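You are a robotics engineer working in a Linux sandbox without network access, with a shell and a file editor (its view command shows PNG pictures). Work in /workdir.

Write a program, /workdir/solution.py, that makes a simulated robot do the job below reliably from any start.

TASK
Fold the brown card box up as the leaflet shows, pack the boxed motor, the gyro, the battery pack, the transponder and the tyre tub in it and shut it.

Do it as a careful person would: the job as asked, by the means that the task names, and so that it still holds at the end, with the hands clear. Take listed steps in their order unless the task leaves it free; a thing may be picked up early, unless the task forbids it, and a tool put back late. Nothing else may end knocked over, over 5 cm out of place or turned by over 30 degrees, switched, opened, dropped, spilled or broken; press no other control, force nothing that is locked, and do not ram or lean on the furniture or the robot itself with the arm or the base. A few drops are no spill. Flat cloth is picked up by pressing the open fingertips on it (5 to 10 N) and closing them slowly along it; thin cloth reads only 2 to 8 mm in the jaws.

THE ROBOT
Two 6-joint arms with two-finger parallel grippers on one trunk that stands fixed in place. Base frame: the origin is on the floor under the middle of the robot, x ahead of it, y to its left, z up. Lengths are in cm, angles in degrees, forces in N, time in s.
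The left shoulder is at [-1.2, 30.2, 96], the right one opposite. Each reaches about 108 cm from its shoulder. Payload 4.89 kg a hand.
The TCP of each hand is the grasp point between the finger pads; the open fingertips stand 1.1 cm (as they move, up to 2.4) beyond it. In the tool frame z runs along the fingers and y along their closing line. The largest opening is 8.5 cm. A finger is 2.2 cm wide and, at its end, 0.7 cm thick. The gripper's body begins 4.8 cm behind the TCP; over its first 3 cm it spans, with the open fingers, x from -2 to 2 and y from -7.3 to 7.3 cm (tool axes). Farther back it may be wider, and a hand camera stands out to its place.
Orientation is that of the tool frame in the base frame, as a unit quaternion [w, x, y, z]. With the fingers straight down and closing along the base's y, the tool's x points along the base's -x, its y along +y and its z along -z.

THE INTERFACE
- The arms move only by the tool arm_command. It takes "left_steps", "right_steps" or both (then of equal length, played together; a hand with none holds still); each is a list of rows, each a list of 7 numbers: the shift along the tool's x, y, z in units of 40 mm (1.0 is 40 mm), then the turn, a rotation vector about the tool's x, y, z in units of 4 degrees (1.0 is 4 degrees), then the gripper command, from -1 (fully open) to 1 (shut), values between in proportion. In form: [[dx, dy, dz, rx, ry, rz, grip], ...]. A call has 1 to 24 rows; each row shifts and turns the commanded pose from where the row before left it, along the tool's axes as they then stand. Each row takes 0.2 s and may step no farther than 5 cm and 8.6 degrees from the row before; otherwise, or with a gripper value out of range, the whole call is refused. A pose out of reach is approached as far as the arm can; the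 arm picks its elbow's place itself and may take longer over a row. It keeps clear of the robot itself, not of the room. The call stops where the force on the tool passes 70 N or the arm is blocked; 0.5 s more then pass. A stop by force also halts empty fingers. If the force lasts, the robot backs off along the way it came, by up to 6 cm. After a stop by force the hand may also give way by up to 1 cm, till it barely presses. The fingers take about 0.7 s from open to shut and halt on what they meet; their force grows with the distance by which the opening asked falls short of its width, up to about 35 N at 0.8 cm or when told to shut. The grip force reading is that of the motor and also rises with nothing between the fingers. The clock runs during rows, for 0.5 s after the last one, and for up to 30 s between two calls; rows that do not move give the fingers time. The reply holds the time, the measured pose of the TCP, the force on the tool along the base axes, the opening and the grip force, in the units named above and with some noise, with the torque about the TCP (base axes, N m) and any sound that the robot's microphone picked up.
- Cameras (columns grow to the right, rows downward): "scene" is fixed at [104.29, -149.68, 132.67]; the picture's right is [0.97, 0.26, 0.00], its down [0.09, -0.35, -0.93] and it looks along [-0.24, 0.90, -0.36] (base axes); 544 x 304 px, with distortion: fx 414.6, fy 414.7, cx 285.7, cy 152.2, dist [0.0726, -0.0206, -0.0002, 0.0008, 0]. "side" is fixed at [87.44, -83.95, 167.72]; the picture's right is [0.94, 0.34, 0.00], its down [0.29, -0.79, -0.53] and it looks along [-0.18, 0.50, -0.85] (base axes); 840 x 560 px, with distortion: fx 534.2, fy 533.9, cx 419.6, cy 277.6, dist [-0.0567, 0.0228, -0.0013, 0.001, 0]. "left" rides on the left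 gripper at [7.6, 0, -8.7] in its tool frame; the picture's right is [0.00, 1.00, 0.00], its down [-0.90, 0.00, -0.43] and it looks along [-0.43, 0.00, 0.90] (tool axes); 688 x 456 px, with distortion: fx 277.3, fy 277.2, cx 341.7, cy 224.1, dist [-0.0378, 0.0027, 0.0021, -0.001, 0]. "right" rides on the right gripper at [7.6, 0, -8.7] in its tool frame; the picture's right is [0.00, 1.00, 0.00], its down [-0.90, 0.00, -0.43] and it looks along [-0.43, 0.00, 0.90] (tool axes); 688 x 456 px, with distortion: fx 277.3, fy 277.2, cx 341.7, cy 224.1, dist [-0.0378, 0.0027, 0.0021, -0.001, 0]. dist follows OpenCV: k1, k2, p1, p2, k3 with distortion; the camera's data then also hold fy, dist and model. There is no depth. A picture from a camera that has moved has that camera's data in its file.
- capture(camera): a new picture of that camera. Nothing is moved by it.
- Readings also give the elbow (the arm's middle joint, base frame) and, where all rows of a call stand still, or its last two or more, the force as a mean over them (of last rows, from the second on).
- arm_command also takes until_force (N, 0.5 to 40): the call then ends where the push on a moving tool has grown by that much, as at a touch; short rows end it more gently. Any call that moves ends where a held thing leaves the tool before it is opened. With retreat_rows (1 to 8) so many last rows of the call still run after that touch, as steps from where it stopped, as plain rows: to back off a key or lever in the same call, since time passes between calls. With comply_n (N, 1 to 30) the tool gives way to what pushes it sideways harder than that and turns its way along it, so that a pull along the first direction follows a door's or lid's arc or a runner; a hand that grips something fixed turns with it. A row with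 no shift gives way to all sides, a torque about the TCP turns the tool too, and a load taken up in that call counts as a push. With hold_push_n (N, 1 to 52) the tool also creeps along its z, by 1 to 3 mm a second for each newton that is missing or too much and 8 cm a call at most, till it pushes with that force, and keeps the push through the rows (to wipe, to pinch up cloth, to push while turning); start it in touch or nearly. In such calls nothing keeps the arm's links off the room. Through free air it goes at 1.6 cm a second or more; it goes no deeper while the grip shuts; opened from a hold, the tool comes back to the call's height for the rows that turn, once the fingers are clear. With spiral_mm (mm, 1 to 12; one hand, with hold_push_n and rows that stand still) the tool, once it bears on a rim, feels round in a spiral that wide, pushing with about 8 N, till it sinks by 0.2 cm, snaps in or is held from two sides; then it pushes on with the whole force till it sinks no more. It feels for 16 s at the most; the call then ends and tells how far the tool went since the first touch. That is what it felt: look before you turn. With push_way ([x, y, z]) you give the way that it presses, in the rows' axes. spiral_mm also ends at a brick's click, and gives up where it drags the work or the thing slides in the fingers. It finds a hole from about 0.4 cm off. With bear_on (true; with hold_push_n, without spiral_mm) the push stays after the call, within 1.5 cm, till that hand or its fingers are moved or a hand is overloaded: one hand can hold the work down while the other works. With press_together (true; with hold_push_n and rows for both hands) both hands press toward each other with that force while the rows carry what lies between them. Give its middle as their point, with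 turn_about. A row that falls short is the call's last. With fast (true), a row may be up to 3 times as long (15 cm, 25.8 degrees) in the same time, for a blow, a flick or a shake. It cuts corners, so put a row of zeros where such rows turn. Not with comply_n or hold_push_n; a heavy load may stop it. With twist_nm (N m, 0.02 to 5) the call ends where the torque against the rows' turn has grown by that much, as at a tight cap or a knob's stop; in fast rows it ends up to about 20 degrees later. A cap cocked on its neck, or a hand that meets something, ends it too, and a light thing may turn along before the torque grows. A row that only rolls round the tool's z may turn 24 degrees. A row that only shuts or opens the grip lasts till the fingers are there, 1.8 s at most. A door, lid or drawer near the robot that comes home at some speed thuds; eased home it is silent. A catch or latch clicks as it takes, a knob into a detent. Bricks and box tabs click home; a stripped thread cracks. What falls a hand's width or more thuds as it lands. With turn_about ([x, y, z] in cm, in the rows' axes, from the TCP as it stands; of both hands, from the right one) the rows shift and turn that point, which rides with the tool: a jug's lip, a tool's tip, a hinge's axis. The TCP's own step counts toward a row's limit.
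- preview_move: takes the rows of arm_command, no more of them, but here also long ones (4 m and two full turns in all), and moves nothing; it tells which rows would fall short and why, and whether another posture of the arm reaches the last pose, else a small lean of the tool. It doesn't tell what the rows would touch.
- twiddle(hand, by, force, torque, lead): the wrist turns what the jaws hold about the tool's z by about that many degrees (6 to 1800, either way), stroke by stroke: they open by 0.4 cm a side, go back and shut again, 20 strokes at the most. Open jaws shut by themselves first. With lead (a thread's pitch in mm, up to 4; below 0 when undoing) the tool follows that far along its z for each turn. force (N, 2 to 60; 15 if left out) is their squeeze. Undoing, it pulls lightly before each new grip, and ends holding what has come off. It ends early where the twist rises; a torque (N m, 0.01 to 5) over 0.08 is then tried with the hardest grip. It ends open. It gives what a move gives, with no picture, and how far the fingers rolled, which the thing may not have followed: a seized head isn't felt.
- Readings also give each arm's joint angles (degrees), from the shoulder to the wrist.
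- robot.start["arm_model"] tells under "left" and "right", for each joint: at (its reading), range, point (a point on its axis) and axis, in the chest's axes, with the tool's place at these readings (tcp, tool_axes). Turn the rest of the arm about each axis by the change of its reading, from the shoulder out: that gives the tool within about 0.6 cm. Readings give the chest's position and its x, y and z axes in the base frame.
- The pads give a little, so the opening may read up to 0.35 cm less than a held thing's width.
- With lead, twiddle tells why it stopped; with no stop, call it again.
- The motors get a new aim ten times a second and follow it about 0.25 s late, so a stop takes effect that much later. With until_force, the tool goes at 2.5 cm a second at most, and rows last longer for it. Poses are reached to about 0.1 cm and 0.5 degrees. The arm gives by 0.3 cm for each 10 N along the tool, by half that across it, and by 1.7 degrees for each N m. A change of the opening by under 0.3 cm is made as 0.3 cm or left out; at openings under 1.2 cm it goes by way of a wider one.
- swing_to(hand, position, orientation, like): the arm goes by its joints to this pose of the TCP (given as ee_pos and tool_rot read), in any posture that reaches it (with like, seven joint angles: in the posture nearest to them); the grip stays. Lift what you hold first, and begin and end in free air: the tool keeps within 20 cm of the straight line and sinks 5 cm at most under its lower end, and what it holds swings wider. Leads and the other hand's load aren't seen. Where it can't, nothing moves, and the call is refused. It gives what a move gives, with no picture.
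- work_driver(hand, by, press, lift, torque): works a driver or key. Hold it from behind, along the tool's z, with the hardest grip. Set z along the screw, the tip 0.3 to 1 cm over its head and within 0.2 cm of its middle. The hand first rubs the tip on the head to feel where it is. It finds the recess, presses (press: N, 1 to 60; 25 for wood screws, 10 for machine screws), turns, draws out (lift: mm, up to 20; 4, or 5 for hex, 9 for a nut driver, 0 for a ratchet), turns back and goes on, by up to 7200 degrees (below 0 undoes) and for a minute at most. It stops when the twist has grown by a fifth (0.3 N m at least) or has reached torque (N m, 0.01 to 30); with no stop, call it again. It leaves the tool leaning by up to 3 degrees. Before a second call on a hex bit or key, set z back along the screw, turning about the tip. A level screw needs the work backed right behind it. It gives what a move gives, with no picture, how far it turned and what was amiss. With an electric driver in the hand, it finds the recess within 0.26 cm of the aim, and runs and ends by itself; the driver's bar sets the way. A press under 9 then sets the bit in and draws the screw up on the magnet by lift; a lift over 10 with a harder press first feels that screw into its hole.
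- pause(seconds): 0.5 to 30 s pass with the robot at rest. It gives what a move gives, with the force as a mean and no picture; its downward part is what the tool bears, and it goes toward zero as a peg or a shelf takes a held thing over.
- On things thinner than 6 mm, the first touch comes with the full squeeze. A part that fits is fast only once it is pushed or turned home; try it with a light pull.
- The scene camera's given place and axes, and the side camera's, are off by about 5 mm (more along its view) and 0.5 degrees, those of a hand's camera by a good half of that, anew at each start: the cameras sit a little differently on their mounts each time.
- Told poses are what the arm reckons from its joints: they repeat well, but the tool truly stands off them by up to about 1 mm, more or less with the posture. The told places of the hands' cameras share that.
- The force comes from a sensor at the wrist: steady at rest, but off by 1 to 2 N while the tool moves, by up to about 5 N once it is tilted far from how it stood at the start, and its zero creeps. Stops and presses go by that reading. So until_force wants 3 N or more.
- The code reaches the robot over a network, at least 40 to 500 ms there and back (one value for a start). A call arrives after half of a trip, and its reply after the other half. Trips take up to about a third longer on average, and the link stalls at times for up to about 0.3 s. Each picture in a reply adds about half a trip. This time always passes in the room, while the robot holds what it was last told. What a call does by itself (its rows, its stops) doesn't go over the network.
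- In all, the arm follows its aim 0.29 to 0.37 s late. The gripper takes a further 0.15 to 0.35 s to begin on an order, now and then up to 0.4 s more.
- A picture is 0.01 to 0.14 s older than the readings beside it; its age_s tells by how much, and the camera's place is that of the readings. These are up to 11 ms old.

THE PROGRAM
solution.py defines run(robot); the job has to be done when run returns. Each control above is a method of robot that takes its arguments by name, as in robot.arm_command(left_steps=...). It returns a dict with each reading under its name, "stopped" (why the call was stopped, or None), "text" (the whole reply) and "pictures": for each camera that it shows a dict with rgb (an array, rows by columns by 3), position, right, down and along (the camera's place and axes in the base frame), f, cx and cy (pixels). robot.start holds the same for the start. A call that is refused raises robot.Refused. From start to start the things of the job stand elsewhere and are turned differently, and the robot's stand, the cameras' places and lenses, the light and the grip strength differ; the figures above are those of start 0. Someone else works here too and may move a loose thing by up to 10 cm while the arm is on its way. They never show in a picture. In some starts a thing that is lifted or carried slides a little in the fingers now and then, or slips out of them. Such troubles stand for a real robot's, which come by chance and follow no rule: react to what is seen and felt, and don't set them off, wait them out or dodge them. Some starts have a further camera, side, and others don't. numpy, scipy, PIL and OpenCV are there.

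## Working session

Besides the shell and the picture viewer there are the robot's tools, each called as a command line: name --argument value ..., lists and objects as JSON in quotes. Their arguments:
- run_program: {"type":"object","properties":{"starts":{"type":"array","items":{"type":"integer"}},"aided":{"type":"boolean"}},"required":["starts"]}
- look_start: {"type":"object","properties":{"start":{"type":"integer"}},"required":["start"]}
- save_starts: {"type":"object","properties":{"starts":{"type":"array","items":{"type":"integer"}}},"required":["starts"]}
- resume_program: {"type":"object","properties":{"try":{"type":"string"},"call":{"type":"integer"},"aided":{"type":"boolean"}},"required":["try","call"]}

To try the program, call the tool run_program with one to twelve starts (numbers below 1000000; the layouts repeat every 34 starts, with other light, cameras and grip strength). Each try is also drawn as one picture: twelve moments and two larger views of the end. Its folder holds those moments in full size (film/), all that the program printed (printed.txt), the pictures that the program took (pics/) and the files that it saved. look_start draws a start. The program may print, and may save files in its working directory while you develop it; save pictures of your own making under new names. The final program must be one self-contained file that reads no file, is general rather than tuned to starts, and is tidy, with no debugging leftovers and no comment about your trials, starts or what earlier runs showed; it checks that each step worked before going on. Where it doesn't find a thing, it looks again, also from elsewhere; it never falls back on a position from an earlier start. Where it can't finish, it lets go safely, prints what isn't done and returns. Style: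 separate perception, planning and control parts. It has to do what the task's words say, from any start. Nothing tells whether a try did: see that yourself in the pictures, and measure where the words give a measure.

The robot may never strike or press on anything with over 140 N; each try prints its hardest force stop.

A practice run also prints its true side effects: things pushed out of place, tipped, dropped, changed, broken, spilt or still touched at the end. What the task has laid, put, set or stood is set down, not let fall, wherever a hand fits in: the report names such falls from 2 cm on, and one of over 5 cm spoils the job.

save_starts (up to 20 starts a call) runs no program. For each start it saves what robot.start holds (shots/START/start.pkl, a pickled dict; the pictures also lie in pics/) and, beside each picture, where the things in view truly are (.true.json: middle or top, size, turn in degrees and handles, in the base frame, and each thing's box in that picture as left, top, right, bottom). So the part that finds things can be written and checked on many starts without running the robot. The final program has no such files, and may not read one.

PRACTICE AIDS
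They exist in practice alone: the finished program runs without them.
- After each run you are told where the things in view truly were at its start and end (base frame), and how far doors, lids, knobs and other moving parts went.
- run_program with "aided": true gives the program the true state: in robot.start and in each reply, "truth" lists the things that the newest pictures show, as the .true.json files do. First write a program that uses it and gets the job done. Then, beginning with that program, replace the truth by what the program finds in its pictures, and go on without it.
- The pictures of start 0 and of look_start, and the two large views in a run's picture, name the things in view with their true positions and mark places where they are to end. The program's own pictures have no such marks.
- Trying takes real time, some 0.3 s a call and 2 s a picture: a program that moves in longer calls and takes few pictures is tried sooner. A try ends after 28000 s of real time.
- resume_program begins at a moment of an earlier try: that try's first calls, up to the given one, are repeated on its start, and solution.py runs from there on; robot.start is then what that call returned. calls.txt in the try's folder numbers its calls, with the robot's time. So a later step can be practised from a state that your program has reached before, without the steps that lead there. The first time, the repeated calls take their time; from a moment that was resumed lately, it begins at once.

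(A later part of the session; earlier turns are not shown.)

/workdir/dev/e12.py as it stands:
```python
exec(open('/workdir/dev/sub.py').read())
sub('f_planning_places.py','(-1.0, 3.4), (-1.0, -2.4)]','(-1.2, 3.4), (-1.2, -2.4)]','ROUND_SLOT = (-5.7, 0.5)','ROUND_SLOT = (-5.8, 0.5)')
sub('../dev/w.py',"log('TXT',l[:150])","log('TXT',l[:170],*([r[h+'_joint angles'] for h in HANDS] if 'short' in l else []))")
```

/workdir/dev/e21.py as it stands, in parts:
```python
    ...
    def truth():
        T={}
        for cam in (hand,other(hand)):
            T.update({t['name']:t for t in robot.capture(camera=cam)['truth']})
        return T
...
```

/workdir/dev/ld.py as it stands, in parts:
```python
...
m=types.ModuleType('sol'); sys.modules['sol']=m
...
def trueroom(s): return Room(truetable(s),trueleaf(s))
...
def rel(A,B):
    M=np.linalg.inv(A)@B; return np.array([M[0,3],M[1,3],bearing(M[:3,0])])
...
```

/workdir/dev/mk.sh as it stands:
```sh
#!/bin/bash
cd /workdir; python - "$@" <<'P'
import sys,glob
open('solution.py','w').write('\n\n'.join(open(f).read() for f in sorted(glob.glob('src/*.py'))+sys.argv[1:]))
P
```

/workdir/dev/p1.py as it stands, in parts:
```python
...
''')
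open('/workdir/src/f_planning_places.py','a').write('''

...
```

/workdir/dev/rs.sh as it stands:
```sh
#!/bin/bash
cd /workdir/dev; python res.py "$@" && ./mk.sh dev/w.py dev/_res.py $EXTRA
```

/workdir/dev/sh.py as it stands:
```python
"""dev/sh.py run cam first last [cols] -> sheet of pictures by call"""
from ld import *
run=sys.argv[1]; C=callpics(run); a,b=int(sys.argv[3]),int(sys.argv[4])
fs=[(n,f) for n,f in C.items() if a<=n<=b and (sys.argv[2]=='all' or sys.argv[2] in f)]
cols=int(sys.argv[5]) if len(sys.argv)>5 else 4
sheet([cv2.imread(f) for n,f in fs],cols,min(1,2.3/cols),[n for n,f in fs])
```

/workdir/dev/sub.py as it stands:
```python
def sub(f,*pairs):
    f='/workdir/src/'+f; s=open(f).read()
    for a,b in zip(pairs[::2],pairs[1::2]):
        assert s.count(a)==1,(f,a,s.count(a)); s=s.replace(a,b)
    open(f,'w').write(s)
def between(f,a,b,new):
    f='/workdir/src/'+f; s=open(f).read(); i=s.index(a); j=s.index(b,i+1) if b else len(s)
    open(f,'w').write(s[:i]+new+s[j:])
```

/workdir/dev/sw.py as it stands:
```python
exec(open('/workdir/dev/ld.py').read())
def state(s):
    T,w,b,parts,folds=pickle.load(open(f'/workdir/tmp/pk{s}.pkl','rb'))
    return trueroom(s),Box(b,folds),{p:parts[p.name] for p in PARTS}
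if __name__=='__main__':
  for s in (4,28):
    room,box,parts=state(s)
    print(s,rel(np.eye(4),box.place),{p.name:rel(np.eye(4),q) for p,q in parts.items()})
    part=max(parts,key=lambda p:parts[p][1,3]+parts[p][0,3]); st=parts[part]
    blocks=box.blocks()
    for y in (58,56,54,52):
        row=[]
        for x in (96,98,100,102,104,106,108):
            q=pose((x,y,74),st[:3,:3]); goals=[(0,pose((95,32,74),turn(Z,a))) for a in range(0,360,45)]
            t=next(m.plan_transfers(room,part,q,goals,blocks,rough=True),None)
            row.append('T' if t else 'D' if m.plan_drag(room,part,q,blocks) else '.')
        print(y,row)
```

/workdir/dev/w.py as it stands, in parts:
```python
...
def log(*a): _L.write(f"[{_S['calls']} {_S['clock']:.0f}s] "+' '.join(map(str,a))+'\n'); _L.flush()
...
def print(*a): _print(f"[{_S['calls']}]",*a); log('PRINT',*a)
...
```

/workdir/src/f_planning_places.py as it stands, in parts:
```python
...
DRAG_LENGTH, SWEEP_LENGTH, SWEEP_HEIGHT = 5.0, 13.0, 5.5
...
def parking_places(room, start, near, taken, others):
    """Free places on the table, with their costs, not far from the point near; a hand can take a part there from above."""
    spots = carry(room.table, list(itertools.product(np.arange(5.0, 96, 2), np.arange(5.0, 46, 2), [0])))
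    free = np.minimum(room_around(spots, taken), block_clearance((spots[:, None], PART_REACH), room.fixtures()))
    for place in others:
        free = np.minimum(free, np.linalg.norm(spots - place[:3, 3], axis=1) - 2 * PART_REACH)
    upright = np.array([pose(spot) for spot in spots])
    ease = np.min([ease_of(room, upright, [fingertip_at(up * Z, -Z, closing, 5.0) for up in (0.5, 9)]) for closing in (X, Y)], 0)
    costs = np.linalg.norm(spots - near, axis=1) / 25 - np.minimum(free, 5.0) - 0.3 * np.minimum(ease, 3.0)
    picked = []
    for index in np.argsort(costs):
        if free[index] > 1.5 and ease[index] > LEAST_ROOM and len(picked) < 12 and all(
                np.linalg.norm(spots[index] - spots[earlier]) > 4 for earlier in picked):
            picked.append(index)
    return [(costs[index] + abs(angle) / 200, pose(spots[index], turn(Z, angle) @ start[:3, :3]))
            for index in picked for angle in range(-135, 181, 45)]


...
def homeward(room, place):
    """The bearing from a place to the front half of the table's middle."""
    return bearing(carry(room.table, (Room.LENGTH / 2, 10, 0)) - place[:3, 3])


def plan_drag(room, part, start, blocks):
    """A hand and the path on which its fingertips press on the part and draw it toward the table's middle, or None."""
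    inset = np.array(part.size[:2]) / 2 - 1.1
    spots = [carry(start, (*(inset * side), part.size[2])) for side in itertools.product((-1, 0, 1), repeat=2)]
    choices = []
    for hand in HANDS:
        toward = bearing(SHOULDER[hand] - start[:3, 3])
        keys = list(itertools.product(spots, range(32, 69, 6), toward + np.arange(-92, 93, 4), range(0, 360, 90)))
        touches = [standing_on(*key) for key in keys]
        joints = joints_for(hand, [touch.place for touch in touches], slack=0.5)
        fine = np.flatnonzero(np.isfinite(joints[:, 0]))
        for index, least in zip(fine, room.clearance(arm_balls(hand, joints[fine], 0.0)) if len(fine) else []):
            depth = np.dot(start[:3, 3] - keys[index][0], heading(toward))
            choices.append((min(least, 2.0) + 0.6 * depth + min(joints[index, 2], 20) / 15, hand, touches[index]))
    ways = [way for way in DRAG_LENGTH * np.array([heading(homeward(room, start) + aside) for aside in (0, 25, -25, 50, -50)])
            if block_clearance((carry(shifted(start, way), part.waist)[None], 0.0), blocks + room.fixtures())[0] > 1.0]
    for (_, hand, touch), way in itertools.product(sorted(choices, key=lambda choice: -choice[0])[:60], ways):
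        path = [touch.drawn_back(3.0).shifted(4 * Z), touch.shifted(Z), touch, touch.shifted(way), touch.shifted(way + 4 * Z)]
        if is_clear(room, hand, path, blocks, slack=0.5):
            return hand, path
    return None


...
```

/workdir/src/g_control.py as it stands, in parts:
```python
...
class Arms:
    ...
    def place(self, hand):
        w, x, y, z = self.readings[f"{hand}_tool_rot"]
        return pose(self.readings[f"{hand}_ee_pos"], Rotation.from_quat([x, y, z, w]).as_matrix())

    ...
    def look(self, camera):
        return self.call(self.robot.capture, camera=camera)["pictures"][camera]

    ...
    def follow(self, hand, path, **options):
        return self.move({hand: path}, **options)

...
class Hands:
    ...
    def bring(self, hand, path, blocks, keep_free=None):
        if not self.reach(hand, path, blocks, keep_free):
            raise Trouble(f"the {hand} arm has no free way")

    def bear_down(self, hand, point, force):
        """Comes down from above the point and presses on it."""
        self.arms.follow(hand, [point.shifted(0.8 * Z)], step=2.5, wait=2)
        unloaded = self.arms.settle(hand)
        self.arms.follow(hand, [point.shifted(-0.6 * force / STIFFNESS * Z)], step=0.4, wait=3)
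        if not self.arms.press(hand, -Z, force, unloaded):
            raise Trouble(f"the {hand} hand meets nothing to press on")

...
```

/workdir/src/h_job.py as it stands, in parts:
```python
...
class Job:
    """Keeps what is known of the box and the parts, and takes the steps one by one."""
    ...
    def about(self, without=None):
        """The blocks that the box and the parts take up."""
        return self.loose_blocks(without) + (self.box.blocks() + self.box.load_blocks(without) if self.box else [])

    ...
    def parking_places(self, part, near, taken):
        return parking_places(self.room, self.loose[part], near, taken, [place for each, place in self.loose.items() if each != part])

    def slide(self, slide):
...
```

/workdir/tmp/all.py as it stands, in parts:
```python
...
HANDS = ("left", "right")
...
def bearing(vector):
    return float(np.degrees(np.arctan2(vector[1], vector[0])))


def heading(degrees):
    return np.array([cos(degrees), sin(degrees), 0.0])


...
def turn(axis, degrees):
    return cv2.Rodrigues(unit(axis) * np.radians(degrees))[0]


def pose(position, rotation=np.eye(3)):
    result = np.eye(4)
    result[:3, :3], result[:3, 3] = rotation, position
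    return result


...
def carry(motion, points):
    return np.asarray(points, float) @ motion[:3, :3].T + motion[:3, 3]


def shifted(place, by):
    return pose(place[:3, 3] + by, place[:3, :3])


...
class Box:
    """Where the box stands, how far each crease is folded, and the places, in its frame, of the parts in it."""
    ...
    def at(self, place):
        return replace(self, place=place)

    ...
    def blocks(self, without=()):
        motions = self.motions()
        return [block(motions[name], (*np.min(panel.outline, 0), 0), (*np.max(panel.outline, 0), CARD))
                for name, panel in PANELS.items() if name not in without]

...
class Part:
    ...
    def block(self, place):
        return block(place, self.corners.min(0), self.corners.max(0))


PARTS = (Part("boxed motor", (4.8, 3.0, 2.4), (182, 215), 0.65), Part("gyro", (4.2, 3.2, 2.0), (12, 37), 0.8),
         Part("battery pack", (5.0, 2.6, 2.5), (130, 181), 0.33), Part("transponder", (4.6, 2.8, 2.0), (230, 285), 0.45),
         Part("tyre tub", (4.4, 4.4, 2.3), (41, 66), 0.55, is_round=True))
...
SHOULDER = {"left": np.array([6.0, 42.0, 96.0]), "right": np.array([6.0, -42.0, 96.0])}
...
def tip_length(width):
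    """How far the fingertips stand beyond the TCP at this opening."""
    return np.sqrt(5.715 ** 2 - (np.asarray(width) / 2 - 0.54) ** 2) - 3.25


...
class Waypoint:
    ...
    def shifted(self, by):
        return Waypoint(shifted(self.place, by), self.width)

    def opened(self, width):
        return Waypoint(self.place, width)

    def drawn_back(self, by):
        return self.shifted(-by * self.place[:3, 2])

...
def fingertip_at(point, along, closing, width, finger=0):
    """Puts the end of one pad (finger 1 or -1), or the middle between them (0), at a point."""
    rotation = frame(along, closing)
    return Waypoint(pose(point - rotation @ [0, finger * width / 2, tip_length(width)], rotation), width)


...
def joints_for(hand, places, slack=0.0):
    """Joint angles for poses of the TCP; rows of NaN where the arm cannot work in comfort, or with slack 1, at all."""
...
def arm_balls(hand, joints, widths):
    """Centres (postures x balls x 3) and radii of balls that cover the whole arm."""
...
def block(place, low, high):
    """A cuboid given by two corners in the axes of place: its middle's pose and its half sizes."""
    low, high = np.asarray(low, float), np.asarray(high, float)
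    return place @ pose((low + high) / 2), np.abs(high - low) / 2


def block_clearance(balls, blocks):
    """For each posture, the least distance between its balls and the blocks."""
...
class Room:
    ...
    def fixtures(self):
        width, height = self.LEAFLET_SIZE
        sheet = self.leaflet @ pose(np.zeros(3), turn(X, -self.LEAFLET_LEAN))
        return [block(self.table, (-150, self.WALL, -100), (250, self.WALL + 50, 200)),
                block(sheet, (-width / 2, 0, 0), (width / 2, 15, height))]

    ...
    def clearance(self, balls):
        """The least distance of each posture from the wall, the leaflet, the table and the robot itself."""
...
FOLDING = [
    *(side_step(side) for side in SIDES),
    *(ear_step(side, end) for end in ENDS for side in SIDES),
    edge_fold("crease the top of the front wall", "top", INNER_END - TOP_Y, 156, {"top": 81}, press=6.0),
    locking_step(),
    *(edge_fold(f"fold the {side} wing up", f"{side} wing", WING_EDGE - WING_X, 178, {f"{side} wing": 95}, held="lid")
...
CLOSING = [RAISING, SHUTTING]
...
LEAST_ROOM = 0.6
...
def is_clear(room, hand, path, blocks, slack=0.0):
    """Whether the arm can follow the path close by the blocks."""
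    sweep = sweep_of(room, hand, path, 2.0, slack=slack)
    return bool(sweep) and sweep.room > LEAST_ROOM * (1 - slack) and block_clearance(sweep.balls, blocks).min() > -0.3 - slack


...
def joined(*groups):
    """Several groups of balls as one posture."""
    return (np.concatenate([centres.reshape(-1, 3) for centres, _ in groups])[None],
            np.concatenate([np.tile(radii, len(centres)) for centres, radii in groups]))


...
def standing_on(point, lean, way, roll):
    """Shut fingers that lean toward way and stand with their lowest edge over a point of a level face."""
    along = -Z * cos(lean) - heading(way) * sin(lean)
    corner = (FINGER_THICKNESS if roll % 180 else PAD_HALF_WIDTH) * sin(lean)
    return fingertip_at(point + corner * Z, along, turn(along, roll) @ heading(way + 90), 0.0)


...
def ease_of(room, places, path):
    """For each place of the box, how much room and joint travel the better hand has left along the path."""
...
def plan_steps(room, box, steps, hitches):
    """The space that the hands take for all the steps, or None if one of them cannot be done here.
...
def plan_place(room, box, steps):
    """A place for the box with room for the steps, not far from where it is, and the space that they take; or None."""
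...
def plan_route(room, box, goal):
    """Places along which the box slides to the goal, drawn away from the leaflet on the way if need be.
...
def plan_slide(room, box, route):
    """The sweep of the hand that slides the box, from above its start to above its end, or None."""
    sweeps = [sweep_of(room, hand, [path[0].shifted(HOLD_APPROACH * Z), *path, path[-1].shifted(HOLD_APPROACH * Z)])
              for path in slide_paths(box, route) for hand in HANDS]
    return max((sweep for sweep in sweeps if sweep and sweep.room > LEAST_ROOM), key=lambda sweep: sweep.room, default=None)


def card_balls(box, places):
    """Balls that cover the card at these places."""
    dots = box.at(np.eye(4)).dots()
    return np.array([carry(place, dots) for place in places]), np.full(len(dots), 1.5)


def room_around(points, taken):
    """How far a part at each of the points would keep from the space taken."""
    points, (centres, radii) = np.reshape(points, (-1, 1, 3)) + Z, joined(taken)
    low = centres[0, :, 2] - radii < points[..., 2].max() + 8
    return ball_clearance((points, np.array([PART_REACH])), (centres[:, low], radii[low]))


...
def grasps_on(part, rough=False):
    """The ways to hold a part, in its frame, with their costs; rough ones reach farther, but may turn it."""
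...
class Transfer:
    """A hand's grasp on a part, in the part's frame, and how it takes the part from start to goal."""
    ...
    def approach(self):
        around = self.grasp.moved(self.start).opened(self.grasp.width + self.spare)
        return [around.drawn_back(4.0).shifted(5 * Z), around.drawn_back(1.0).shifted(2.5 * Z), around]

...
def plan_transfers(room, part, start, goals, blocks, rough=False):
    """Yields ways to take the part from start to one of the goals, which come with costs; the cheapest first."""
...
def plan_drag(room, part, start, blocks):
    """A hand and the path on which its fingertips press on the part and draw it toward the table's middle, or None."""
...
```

View /workdir/runs/088_start4/film.png

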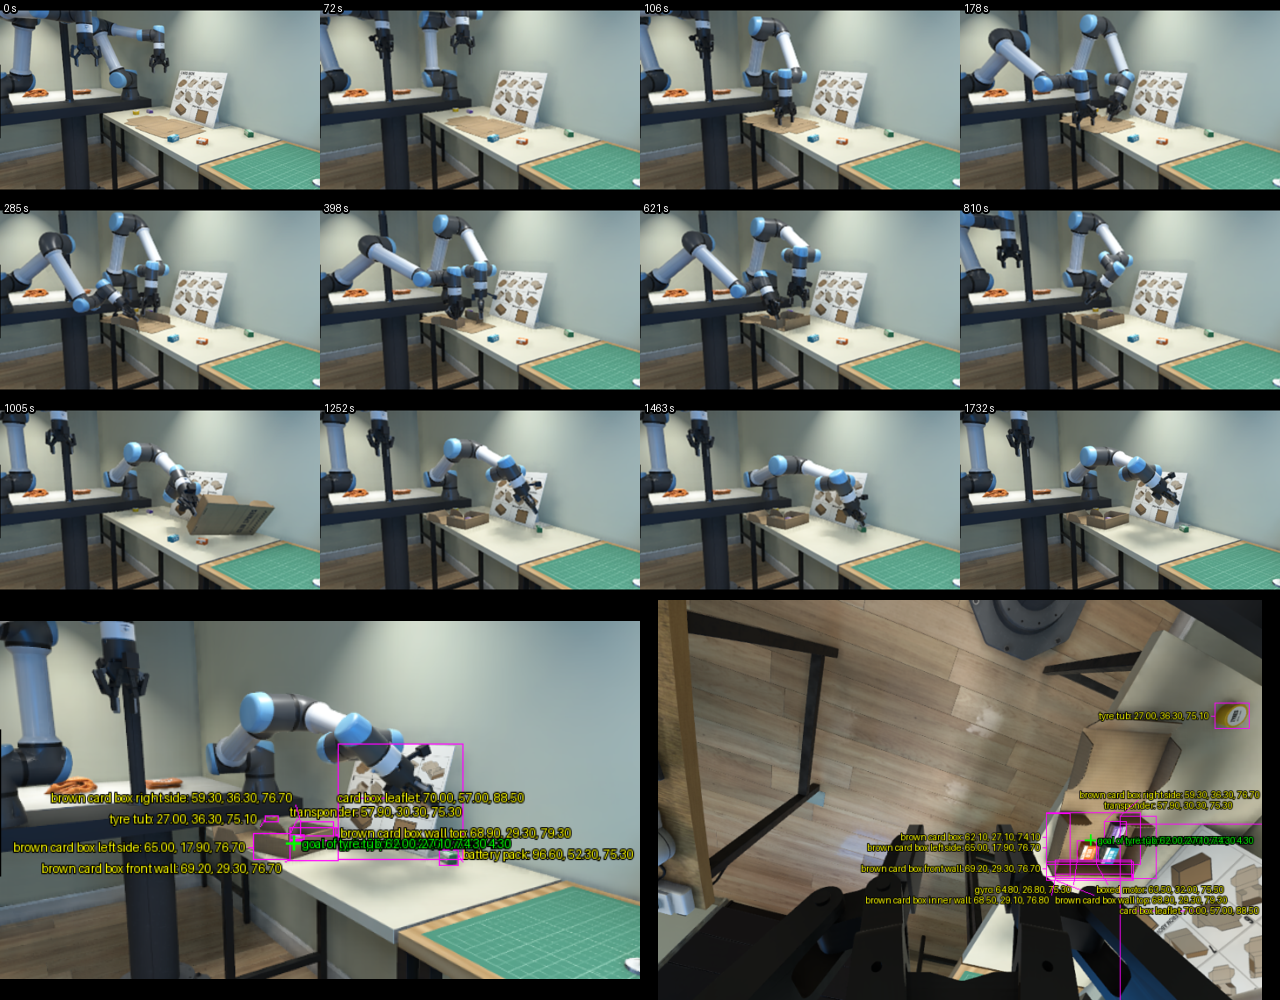

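```bash
cd /workdir; awk '{n=substr($1,2)+0; if (n>=443 && n<=494) print}' runs/088_start4/log.txt | cut -c1-200; sed -n '460,472p' runs/088_start4/calls.txt | cut -c1-260; cd dev; python sw.py
```

```text
[443 1204s] find_part -> left gyro err [-0.05 -0.06] 1 cpu0
[443 1204s] carry_out -> gyro err [-0.07  0.03] -1 cpu1
[443 1204s] draw_near ======== battery pack (76.9,39.8,133)
[445 1214s] find_part -> left battery pack err [ 0.06 -0.26] -7 cpu0
[447 1219s] find_part -> left battery pack none cpu0
[449 1222s] find_part -> left battery pack err [ 0.01 -0.02] 1 cpu0
[455 1233s] press -> left True want 8.0 got 6.6 cpu0
[458 1239s] find_part -> left battery pack none cpu0
[460 1242s] find_part -> left battery pack err [-0.08  0.12] 7 cpu0
[460 1242s] draw_near -> True (75.4,34.9,137) battery pack err [-0.08  0.12] 7 cpu6
[460 1242s] draw_near ======== battery pack (75.4,34.9,137)
[462 1252s] find_part -> left battery pack err [ 0.15 -0.01] -0 cpu0
[468 1262s] press -> left True want 8.0 got 7.2 cpu0
[471 1268s] find_part -> left battery pack err [0.08 0.05] 3 cpu0
[471 1268s] draw_near -> True (75.3,35.4,140) battery pack err [0.08 0.05] 3 cpu3
[471 1268s] draw_near ======== battery pack (75.3,35.4,140)
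[473 1273s] find_part -> left battery pack err [0.11 0.01] -2 cpu0
[479 1284s] press -> left True want 8.0 got 7.1 cpu0
[482 1289s] find_part -> left battery pack err [0.11 0.03] 1 cpu0
[482 1289s] draw_near -> True (75.5,35.9,142) battery pack err [0.11 0.03] 1 cpu2
[482 1289s] draw_near ======== battery pack (75.5,35.9,142)
[484 1295s] find_part -> left battery pack err [ 0.16 -0.06] -2 cpu0
[490 1306s] press -> left True want 8.0 got 7.5 cpu0
[493 1311s] find_part -> left battery pack err [0.03 0.04] 2 cpu0
[493 1311s] draw_near -> True (75.6,36.2,146) battery pack err [0.03 0.04] 2 cpu3
[493 1311s] draw_near ======== battery pack (75.6,36.2,146)
460 1242.7 s capture
461 1251.6 s arm_command
462 1251.8 s capture
463 1253.6 s arm_command
464 1255.5 s arm_command
465 1256.9 s arm_command
466 1258.4 s arm_command
467 1260.5 s arm_command
468 1262.3 s arm_command
469 1265.8 s arm_command
470 1267.7 s arm_command
471 1267.9 s capture
472 1273.0 s arm_command
4 [ 58.3   27.11 113.93] {'boxed motor': array([ 94.5,  22.4, 107. ]), 'gyro': array([ 104.6,   30.8, -155. ]), 'battery pack': array([108.6,  56.4, -29. ]), 'transponder': array([36.6, 42.4,  0. ]), 'tyre tub': array([  27.,   46., -156.])}
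58 ['D', 'D', '.', '.', '.', '.', '.']
56 ['D', 'D', 'D', 'D', '.', '.', '.']
54 ['D', 'D', 'D', 'D', 'D', '.', '.']
52 ['D', 'T', 'T', 'T', 'D', 'D', '.']
28 [ 62.    28.5  109.97] {'boxed motor': array([104.8,  23.6, 146. ]), 'gyro': array([107.4,  55.2, -15. ]), 'battery pack': array([102.9,  31.3,  45. ]), 'transponder': array([29., 44., 47.]), 'tyre tub': array([27., 36., 80.])}
58 ['D', 'D', '.', '.', '.', '.', '.']
56 ['D', 'D', 'D', 'D', '.', '.', '.']
54 ['D', 'T', 'T', 'D', 'D', '.', '.']
52 ['D', 'T', 'T', 'T', 'T', 'D', '.']
```

```bash
cd /workdir; cat > tmp/d1.py <<'EOF'
exec(open('/workdir/dev/sw.py').read().split("if __name__")[0])
room,box,parts=state(4)
part=PARTS[2]
for (u,v,a) in ((76.9,39.8,133),(75.4,34.9,137),(75.6,36.2,146)):
    st=room.table@pose((u,v,0),turn(Z,a))
    h,path=m.plan_drag(room,part,st,box.blocks())
    t=path[2]; tip=carry(t.place,(0,0,tip_length(0)))
    print(st[:3,3],h,'tip rel',carry(np.linalg.inv(st),tip),'axis',t.place[:3,2],'closing',t.place[:3,1],'way',(path[3].place-t.place)[:3,3],joints_for(h,[t.place],1))
    goals=[(0,pose((95,32,74),turn(Z,a))) for a in range(0,360,45)]
    tr=next(m.plan_transfers(room,part,st,goals,box.blocks(),rough=True),None); print(tr and tr.hand)
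EOF
python tmp/d1.py; python dev/sh.py 088_start4 left 460 484 3
```

```text
[96.9 54.8 74. ] left tip rel [-1.4  -0.2   3.34] axis [ 0.08  0.76 -0.64] closing [ 0.99 -0.1  -0.  ] way [-1.47 -4.78  0.  ] [[  -3.17   79.71   26.56  117.01  139.14 -104.08]]
None
[95.4 49.9 74. ] left tip rel [-1.4  -0.2   3.08] axis [ 0.15  0.51 -0.85] closing [ 0.96 -0.29  0.  ] way [-3.57 -3.5   0.  ] [[  -4.61   68.12   43.42  124.48  119.53 -114.99]]
None
[95.6 51.2 74. ] left tip rel [-1.4  -0.2   3.18] axis [ 0.17  0.59 -0.79] closing [ 0.96 -0.28 -0.  ] way [-1.66 -4.72  0.  ] [[  -4.11   69.55   43.39  128.07  125.28 -115.09]]
None
```

View /workdir/tmp/m.png

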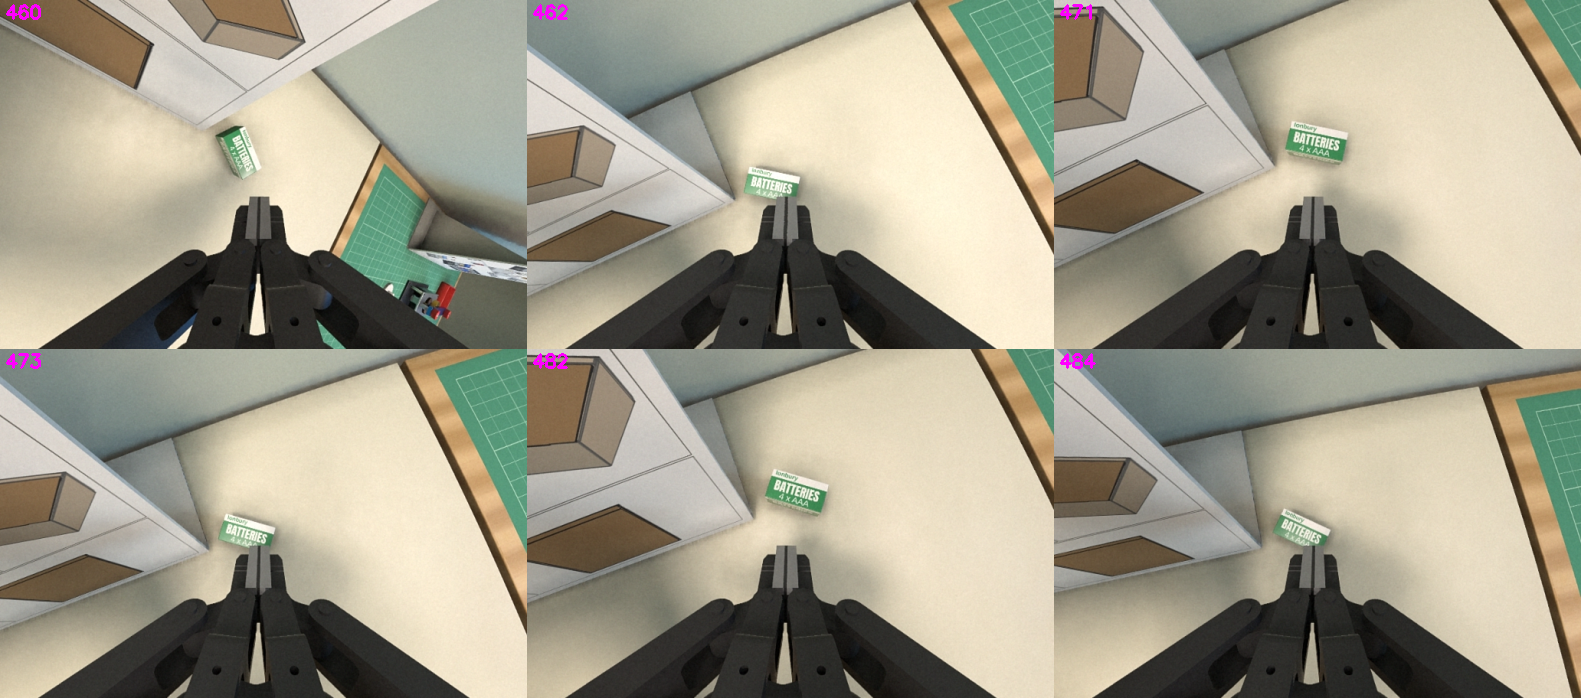

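```bash
cd /workdir; cat > tmp/d2.py <<'EOF'
exec(open('/workdir/dev/ld.py').read())
s=28; t=truth(s); room=trueroom(s)
P=lambda n:pose([*t[n]['centre'][:2],74],turn(Z,t[n]['yaw']))
box=Box(P('brown card box')); loose={p:P(p.name) for p in PARTS}
steps=[*FOLDING,*CLOSING]
goal=room.table@pose((38,13.5,0),turn(Z,116))
taken=m.plan_steps(room,box.at(goal),steps,Counter())
if taken is None: goal,taken=m.plan_place(room,box,steps)
print(rel(room.table,goal))
route=m.plan_route(room,box,goal); slide=m.plan_slide(room,box,route)
tk=joined(taken,slide.balls,m.card_balls(box,route))
spots=carry(room.table,list(itertools.product(np.arange(5.0,96,2),np.arange(5.0,46,2),[0])))
free=np.minimum(m.room_around(spots,tk),block_clearance((spots[:,None],3.0),room.fixtures())).reshape(46,21)
up=np.array([pose(q) for q in spots])
ease=np.min([m.ease_of(room,up,[fingertip_at(u*Z,-Z,c,5.0) for u in (0.5,9)]) for c in (X,Y)],0).reshape(46,21)
for j in range(20,-1,-1): print(5+2*j,''.join('#' if free[i,j]<0 else '+' if free[i,j]<1.5 else 'o' if ease[i,j]>0.6 else '.' for i in range(46)))
loose[PARTS[3]]=room.table@pose((7,27,0),turn(Z,48))
tub=PARTS[4]; others=[q for p,q in loose.items() if p!=tub]
g=m.parking_places(room,loose[tub],loose[tub][:3,3],tk,others); print([rel(room.table,q)[:2] for _,q in g[::8]])
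blocks=box.blocks()+[p.block(q) for p,q in loose.items() if p!=tub]
print(rel(room.table,loose[tub]),Counter((h,round(np.degrees(np.arccos(-gr.place[2,2])))) for h in HANDS for c,gr in m.grasps_on(tub,True) if m.is_clear(room,h,m.Transfer(tub,h,gr,2.6,loose[tub],loose[tub]).approach(),blocks)))
print(next(m.plan_transfers(room,tub,loose[tub],g,blocks,rough=True),None))
EOF
python tmp/d2.py
```

```text
[ 38.   13.5 116. ]
45 ..........+########################+..........
43 ..........+########################+..........
41 ..........+########################+..........
39 ..........+########################+..........
37 ..........+########################+..........
35 ..........+########################+..........
33 ..........#########################+..........
31 .o......++#########################+..........
29 .oooo..+###########################+..........
27 .ooo+++############################++.........
25 .ooo+################################+........
23 .oo+#################################+........
21 .o+##################################+........
19 .+###################################+........
17 .+###################################+........
15 .####################################+........
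13 .####################################+........
11 +####################################+........
9 +####################################+........
7 ####################################+.........
5 ##################################++..........
[]
[19.  24.7 80. ] Counter({('right', 44): 22, ('right', 15): 14, ('left', 44): 13, ('right', 0): 12, ('right', 30): 12, ('right', 56): 8, ('left', 30): 7, ('left', 56): 6, ('left', 15): 5})
None
```

```bash
cd /workdir; cat > dev/_e.py <<'EOF'
exec(open('/workdir/dev/sub.py').read())
sub('f_planning_places.py','''    ease = np.min([ease_of(room, upright, [fingertip_at(up * Z, -Z, closing, 5.0) for up in (0.5, 9)]) for closing in (X, Y)], 0)
    costs = np.linalg.norm(spots - near, axis=1) / 25 - np.minimum(free, 5.0) - 0.3 * np.minimum(ease, 3.0)
    picked = []
    for index in np.argsort(costs):
        if free[index] > 1.5 and ease[index] > LEAST_ROOM and len(picked) < 12 and all(
''','''    ease, leaning = (np.min([ease_of(room, upright, [fingertip_at(up * Z, along, closing, 5.0) for up in (0.5, 9)])
                             for closing in (X, Y)], 0) for along in (-Z, 0.6 * X - Z))
    costs = (np.linalg.norm(spots - near, axis=1) / 25 - np.minimum(free, 5.0)
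             + np.where(ease > LEAST_ROOM, -0.3 * np.minimum(ease, 3.0), 4.0))
    picked = []
    for index in np.argsort(costs):
        if free[index] > 1.5 and max(ease[index], leaning[index]) > LEAST_ROOM and len(picked) < 12 and all(
''','''"""Free places on the table, with their costs, not far from the point near; a hand can take a part there from above."""''',
'''"""Free places on the table, with their costs, near a point; the best are those that a hand reaches straight down."""''',
'''def plan_drag(room''','''def plan_hook(room, part, start, blocks):
    """A hand and the path on which its fingers reach behind the part and draw it toward the table's middle, or None."""
    for aside, hand in itertools.product((0, 25, -25, 50, -50), HANDS):
        way, toward = heading(homeward(room, start) + aside), bearing(SHOULDER[hand] - start[:3, 3])
        if block_clearance((carry(shifted(start, DRAG_LENGTH * way), part.waist)[None], 0.0), blocks + room.fixtures())[0] < 1.0:
            continue
        touches = [standing_on(start[:3, 3] - behind * way + 0.6 * Z, lean, toward + turned, roll).opened(1.5)
                   for lean, behind, turned, roll in itertools.product(
                       range(20, 57, 6), np.arange(3.0, 6.1, 0.75), sorted(range(-92, 93, 4), key=abs), (0, 180))]
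        joints = joints_for(hand, [touch.place for touch in touches], slack=0.5)
        fine = np.flatnonzero(np.isfinite(joints[:, 0]))
        if len(fine):
            balls = arm_balls(hand, joints[fine], 1.5)
            fine = fine[(room.clearance(balls) > LEAST_ROOM) & (block_clearance(balls, [part.block(start)]) > 0.3)]
        for touch in (touches[index] for index in fine[:40]):
            drawn = touch.shifted((DRAG_LENGTH + 1.5) * way)
            path = [touch.drawn_back(3.0).shifted(6 * Z), touch.shifted(3 * Z), touch, drawn, drawn.shifted(4 * Z - way)]
            if is_clear(room, hand, path, blocks, slack=0.5):
                return hand, path
    return None


def plan_drag(room''')
EOF
python dev/_e.py; python tmp/d2.py | tail -3 | cut -c1-400; cat > tmp/d3.py <<'EOF'
exec(open('/workdir/dev/ld.py').read())
for s in (4,11,26,28):
    t=truth(s); room=trueroom(s)
    print(s,{p.name:(np.round(t[p.name]['centre'][:2]),round(t[p.name]['yaw'])) for p in PARTS})
part=PARTS[2]
for s,ys,xs in ((4,(58,56,54,52,50,48),range(94,112,2)),(26,(58,56,54,52,48,44,40,36,32,28,24),range(100,116,2))):
    room=trueroom(s); print(s,list(xs))
    for y in ys:
        row=[]
        for x in xs:
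            q=pose((x,y,74),turn(Z,137)); 
            takes=(m.Transfer(part,'left',g,1.4,q,q) for _,g in m.grasps_on(part,True))
            T=any(m.is_clear(room,'left',k.approach(),[]) for k in takes)
            row.append('T ' if T else ('H' if m.plan_hook(room,part,q,[]) else '.')+('D' if m.plan_drag(room,part,q,[]) else '.'))
        print(y,*row,flush=True)
EOF
time python tmp/d3.py
```

```text
       [ 0.98,  0.17,  0.  , 46.  ],
       [ 0.  ,  0.  ,  1.  , 74.  ],
       [ 0.  ,  0.  ,  0.  ,  1.  ]]), height=5.0)
4 {'boxed motor': (array([94., 22.]), 107), 'gyro': (array([105.,  31.]), -155), 'battery pack': (array([109.,  56.]), -29), 'transponder': (array([37., 42.]), 0), 'tyre tub': (array([35., 33.]), -156)}
11 {'boxed motor': (array([102.,  22.]), 38), 'gyro': (array([102.,  52.]), 118), 'battery pack': (array([100.,  42.]), -46), 'transponder': (array([34., 40.]), -54), 'tyre tub': (array([35., 24.]), 136)}
26 {'boxed motor': (array([104.,  26.]), -127), 'gyro': (array([101.,  55.]), 35), 'battery pack': (array([99., 63.]), -40), 'transponder': (array([33., 56.]), 93), 'tyre tub': (array([35., 37.]), 73)}
28 {'boxed motor': (array([105.,  24.]), 146), 'gyro': (array([107.,  55.]), -15), 'battery pack': (array([103.,  31.]), 45), 'transponder': (array([45., 22.]), 47), 'tyre tub': (array([39., 40.]), 80)}
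4 [94, 96, 98, 100, 102, 104, 106, 108, 110]
58 .D .D .D .. .. .. .. .. ..
56 .D .D .D .D .D .. .. .. ..
54 .D .D .D .D .D .D .. .. ..
52 .D .D .D T  T  .D .D .. ..
50 HD HD T  T  T  T  .D .D ..
48 T  T  T  T  T  T  .D .D .D
26 [100, 102, 104, 106, 108, 110, 112, 114]
58 T  T  .D .D .. .. .. ..
56 T  T  T  .D .D .. .. ..
54 T  T  T  .D .D .. .. ..
52 T  T  T  T  T  .D .. ..
48 T  T  T  T  T  T  .D ..
44 T  T  T  T  T  T  T  .D
40 T  T  T  T  T  T  .D .D
36 T  T  T  T  T  T  .D .D
32 T  T  T  T  T  T  T  .D
28 T  T  T  T  T  T  T  T 
24 T  T  T  T  T  T  T  .D
real	6m56.975s
user	6m52.073s
sys	0m1.106s
```

```bash
cd /workdir; python - <<'EOF'
s=open('/workdir/src/f_planning_places.py').read()
a,b=s.index('def plan_hook('),s.index('def plan_drag(')
open('/workdir/dev/hook.txt','w').write(s[a:b])
open('/workdir/src/f_planning_places.py','w').write(s[:a]+s[b:])
EOF
cat > dev/e22.py <<'EOF'
def _tr(s,part):
    s.arms.look('left'); t=_S['truth'][part.name]; return t
def _exp(s):
    part=PARTS[2]
    for force in (8.0,3.0,16.0):
        t=_tr(s,part); s.loose[part]=start=pose([*t['centre'][:2],74],turn(Z,t['yaw']))
        hand,path=plan_drag(s.room,part,start,s.about(part))
        s.hands.bring(hand,path,s.about())
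        s.arms.follow(hand,path[:2],step=1.5,wait=2); unl=s.arms.force(hand)
        s.hands.bear_down(hand,path[2],force) if force>4 else s.arms.follow(hand,[path[2].shifted(-0.1*Z)],step=0.3,wait=3)
        depth=(s.arms.aim[hand].place-path[2].place)[2,3]
        way=(path[3].place-path[2].place)[:3,3]
        log('force',force,'depth',depth,'way',way,'axis',path[2].place[:3,2],path[2].place[:3,1])
        for k in (0,0.3,0.6,1,1.5,2,3,5):
            s.arms.follow(hand,[path[2].shifted(depth*Z+way*k/5)],step=0.5,wait=2)
            t=_tr(s,part)
            log(k,'tip',carry(s.arms.place(hand),(0,0,tip_length(0))),'F',s.arms.force(hand)-unl,t)
        s.arms.follow(hand,path[-1:],step=1.5,wait=2)
Job.do_all=_exp
EOF
EXTRA=dev/e22.py dev/rs.sh 088_start4 460 11 "(0,0,0)"
```

```text
(no output)
```

resume_program --try "088_start4" --call 460 --aided true

```text
start 4: the program ran to its end; ended at 1337 s after 71 calls; force stops 0; side effects: none; picture: runs/089_start4/film.png
truly, at the start (base frame, cm): brown card box middle [75.1, 33.1, 74.1], turned 99.0 degrees; boxed motor middle [94.5, 22.4, 75.2], turned 107.0 degrees; brown card box inside top [74.9, 33.1, 74.3], turned 99.0 degrees; gyro middle [104.6, 30.8, 75.0], turned -155.0 degrees; battery pack middle [108.6, 56.4, 75.2], turned -29.0 degrees; transponder middle [36.6, 42.4, 75.0], turned 0.0 degrees; tyre tub middle [35.2, 32.6, 75.1], turned -156.0 degrees; brown card box right lid wing middle [53.9, 41.2, 74.1], turned to 0.0 degrees (shut 90.0, open 0.0); brown card box lid flap middle [47.0, 28.9, 74.1], turned to 0.0 degrees (shut 90.0, open 0.0); card box leaflet middle [70.0, 57.0, 88.5], turned 0.0 degrees; brown card box right back ear middle [63.5, 43.7, 74.1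], turned to 0.0 degrees (shut 90.0, open 0.0); brown card box lid middle [55.9, 30.3, 74.1], turned to 0.0 degrees (shut 90.0, open 0.0); brown card box left lid wing middle [57.2, 19.2, 74.1], turned to 0.0 degrees (shut 90.0, open 0.0); brown card box left back ear middle [67.1, 19.6, 74.1], turned to 0.0 degrees (shut 90.0, open 0.0); brown card box back wall middle [65.2, 31.7, 74.1], turned to -0.0 degrees (shut 90.0, open 0.0)
truly, at the end (base frame, cm): brown card box middle [62.1, 27.1, 74.1], turned 107.0 degrees; boxed motor middle [63.5, 32.0, 75.5], turned -163.0 degrees; brown card box inside top [62.0, 27.1, 74.3], turned 107.0 degrees; gyro middle [64.8, 26.8, 75.3], turned -164.0 degrees; battery pack middle [95.8, 50.9, 75.2], turned -28.0 degrees; transponder middle [57.9, 30.3, 75.3], turned 17.0 degrees; tyre tub middle [27.0, 36.3, 75.1], turned -156.0 degrees; card box leaflet middle [70.0, 57.0, 88.5], turned 0.0 degrees; brown card box wall top middle [68.9, 29.3, 79.3], turned to 87.3 degrees (shut 90.0, open 0.0); brown card box right front ear middle [66.9, 35.7, 76.7], turned to 89.6 degrees (shut 90.0, open 0.0); brown card box front wall middle [69.2, 29.3, 76.7], turned to 89.4 degrees (shut 90.0, open 0.0); brown card box inner wall middle [68.5, 29.1, 76.8], turned to 91.9 degrees (shut 90.0, open 0.0); brown card box left front ear middle [70.9, 22.8, 76.7], turned to 89.6 degrees (shut 90.0, open 0.0); brown card box right side middle [59.3, 36.3, 76.7], turned to 90.2 degrees (shut 90.0, open 0.0); brown card box left side middle [65.0, 17.9, 76.7], turned to 90.2 degrees (shut 90.0, open 0.0); brown card box right back ear middle [53.5, 31.6, 76.7], turned to 92.6 degrees (shut 90.0, open 0.0)
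truly, parts that move: brown card box right lid wing turns from 90 (shut) to 0 (open) degrees: 0 at the start, 0 to 166.2 on the way, 95.4 at the end; brown card box lid flap turns from 90 (shut) to 0 (open) degrees: 0 at the start, 0 to 93.2 on the way, 54.6 at the end; brown card box right back ear turns from 90 (shut) to 0 (open) degrees: 0 at the start, -40.5 to 164.7 on the way, 92.6 at the end; brown card box lid turns from 90 (shut) to 0 (open) degrees: 0 at the start, -0.1 to 0.2 on the way, -0 at the end; brown card box left lid wing turns from 90 (shut) to 0 (open) degrees: 0 at the start, 0 to 167.4 on the way, 96 at the end; brown card box left back ear turns from 90 (shut) to 0 (open) degrees: 0 at the start, -30.1 to 163.2 on the way, 92.3 at the end; brown card box back wall turns from 90 (shut) to 0 (open) degrees: -0 at the start, -0.2 to 0.2 on the way, 0 at the end; brown card box inner wall turns from 90 (shut) to 0 (open) degrees: -0 at the start, -0 to 108.4 on the way, 91.9 at the end
[530] The box is folded, packed and shut.
```

```bash
cd /workdir; sed "s/'name': 'battery pack',//; s/'size.*'yaw'/yaw/; s/, 'box.*//" runs/089_start4/log.txt | cut -c1-220
```

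```text
[468 1260s] press -> left True want 8.0 got 7.4 cpu0
[468 1260s] force 8.0 depth -0.4826086956521749 way [-3.55 -3.52  0.  ] axis [ 0.12  0.52 -0.85] [ 0.98 -0.22 -0.  ]
[470 1261s] 0 tip [96.65 49.46 77.02] F [-2.5 -0.1  6.9] { 'centre': [95.3, 50.1, 75.2], yaw: -36.0, 'tilt': 0, 'foot_top_z': [74.0, 76.5]}
[472 1263s] 0.3 tip [96.5  49.32 77.06] F [2.  1.3 7.8] { 'centre': [95.2, 50.0, 75.3], yaw: -36.0, 'tilt': 4, 'foot_top_z': [74.0, 76.7]}
[474 1265s] 0.6 tip [96.31 49.05 77.13] F [1.5 0.8 8.9] { 'centre': [95.1, 49.8, 75.5], yaw: -36.0, 'tilt': 11, 'foot_top_z': [74.0, 76.9]}
[476 1267s] 1 tip [96.03 48.68 77.16] F [ 2.3 -1.5  9.4] { 'centre': [94.9, 49.6, 75.6], yaw: -36.0, 'tilt': 21, 'foot_top_z': [74.0, 77.3]}
[478 1269s] 1.5 tip [95.7  48.23 77.12] F [ 0.9 -2.2  7.6] { 'centre': [94.7, 49.3, 75.7], yaw: -36.0, 'tilt': 33, 'foot_top_z': [74.0, 77.5]}
[480 1270s] 2 tip [95.21 48.06 76.67] F [-0.3 -0.3  2.6] { 'centre': [94.7, 49.6, 75.8], yaw: -36.0, 'tilt': 34, 'foot_top_z': [74.0, 77.5]}
[482 1272s] 3 tip [94.48 47.33 76.56] F [-0.5 -0.3  0. ] { 'centre': [95.4, 50.5, 75.2], yaw: -36.0, 'tilt': 0, 'foot_top_z': [74.0, 76.5]}
[484 1275s] 5 tip [93.   45.95 76.53] F [-0.3  0.  -0.7] { 'centre': [95.4, 50.5, 75.2], yaw: -36.0, 'tilt': 0, 'foot_top_z': [74.0, 76.5]}
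[489 1286s] force 3.0 depth -0.09999999999999432 way [-1.7 -4.7  0. ] axis [ 0.08  0.52 -0.85] [ 0.99 -0.15 -0.  ]
[491 1288s] 0 tip [96.67 49.82 77.03] F [0.1 0.8 0.9] { 'centre': [95.4, 50.5, 75.2], yaw: -36.0, 'tilt': 0, 'foot_top_z': [74.0, 76.5]}
[493 1290s] 0.3 tip [96.47 49.59 77.08] F [0.4 1.1 1.6] { 'centre': [95.3, 50.3, 75.4], yaw: -36.0, 'tilt': 7, 'foot_top_z': [74.0, 76.8]}
[495 1292s] 0.6 tip [96.39 49.31 77.17] F [0.  1.4 3.1] { 'centre': [95.3, 50.2, 75.6], yaw: -36.0, 'tilt': 13, 'foot_top_z': [74.0, 77.2]}
[497 1293s] 1 tip [96.27 48.91 77.18] F [-0.5  0.3  4.3] { 'centre': [95.2, 49.9, 75.8], yaw: -35.0, 'tilt': 22, 'foot_top_z': [74.0, 77.7]}
[499 1295s] 1.5 tip [96.07 48.41 76.94] F [-0.1  0.3 -0.6] { 'centre': [95.4, 50.3, 75.2], yaw: -34.0, 'tilt': 0, 'foot_top_z': [74.0, 76.5]}
[501 1297s] 2 tip [95.94 47.93 76.95] F [ 0.3  0.1 -0.7] { 'centre': [95.4, 50.3, 75.2], yaw: -34.0, 'tilt': 0, 'foot_top_z': [74.0, 76.5]}
[503 1299s] 3 tip [95.57 47.01 76.96] F [ 0.2  0.3 -0.4] { 'centre': [95.4, 50.3, 75.2], yaw: -34.0, 'tilt': 0, 'foot_top_z': [74.0, 76.5]}
[505 1301s] 5 tip [94.89 45.15 76.91] F [-0.2  0.1 -0.4] { 'centre': [95.4, 50.3, 75.2], yaw: -34.0, 'tilt': 0, 'foot_top_z': [74.0, 76.5]}
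[513 1318s] press -> left True want 16.0 got 13.9 cpu0
[513 1318s] force 16.0 depth -0.8521739130434867 way [-1.72 -4.7   0.  ] axis [ 0.12  0.52 -0.85] [ 0.98 -0.22 -0.  ]
[515 1319s] 0 tip [96.73 49.71 77.01] F [-4.3  0.9 13.6] { 'centre': [95.4, 50.3, 75.2], yaw: -34.0, 'tilt': 0, 'foot_top_z': [74.0, 76.5]}
[517 1321s] 0.3 tip [96.71 49.69 77.02] F [-1.4  5.9 13.5] { 'centre': [95.4, 50.3, 75.3], yaw: -34.0, 'tilt': 1, 'foot_top_z': [74.0, 76.5]}
[519 1323s] 0.6 tip [96.6  49.22 77.13] F [-2.2  3.4 13.9] { 'centre': [95.3, 50.1, 75.6], yaw: -33.0, 'tilt': 11, 'foot_top_z': [74.0, 77.2]}
[521 1324s] 1 tip [96.5  48.78 77.16] F [-2.3  1.1 14.1] { 'centre': [95.2, 49.8, 75.9], yaw: -32.0, 'tilt': 21, 'foot_top_z': [74.0, 77.8]}
[523 1326s] 1.5 tip [96.29 48.28 77.05] F [-0.4 -0.2 12.7] { 'centre': [95.1, 49.4, 76.1], yaw: -31.0, 'tilt': 32, 'foot_top_z': [74.0, 78.2]}
[525 1328s] 2 tip [96.01 47.84 76.23] F [ 0.2  0.3 -0.6] { 'centre': [95.8, 50.9, 75.2], yaw: -28.0, 'tilt': 0, 'foot_top_z': [74.0, 76.5]}
[527 1330s] 3 tip [95.75 46.84 76.24] F [ 0.   0.6 -0.8] { 'centre': [95.8, 50.9, 75.2], yaw: -28.0, 'tilt': 0, 'foot_top_z': [74.0, 76.5]}
[529 1332s] 5 tip [95.04 45.04 76.23] F [ 0.2  0.7 -0.3] { 'centre': [95.8, 50.9, 75.2], yaw: -28.0, 'tilt': 0, 'foot_top_z': [74.0, 76.5]}
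[530 1335s] PRINT The box is folded, packed and shut.
[531 1337s] END cpu 10.329917377
```

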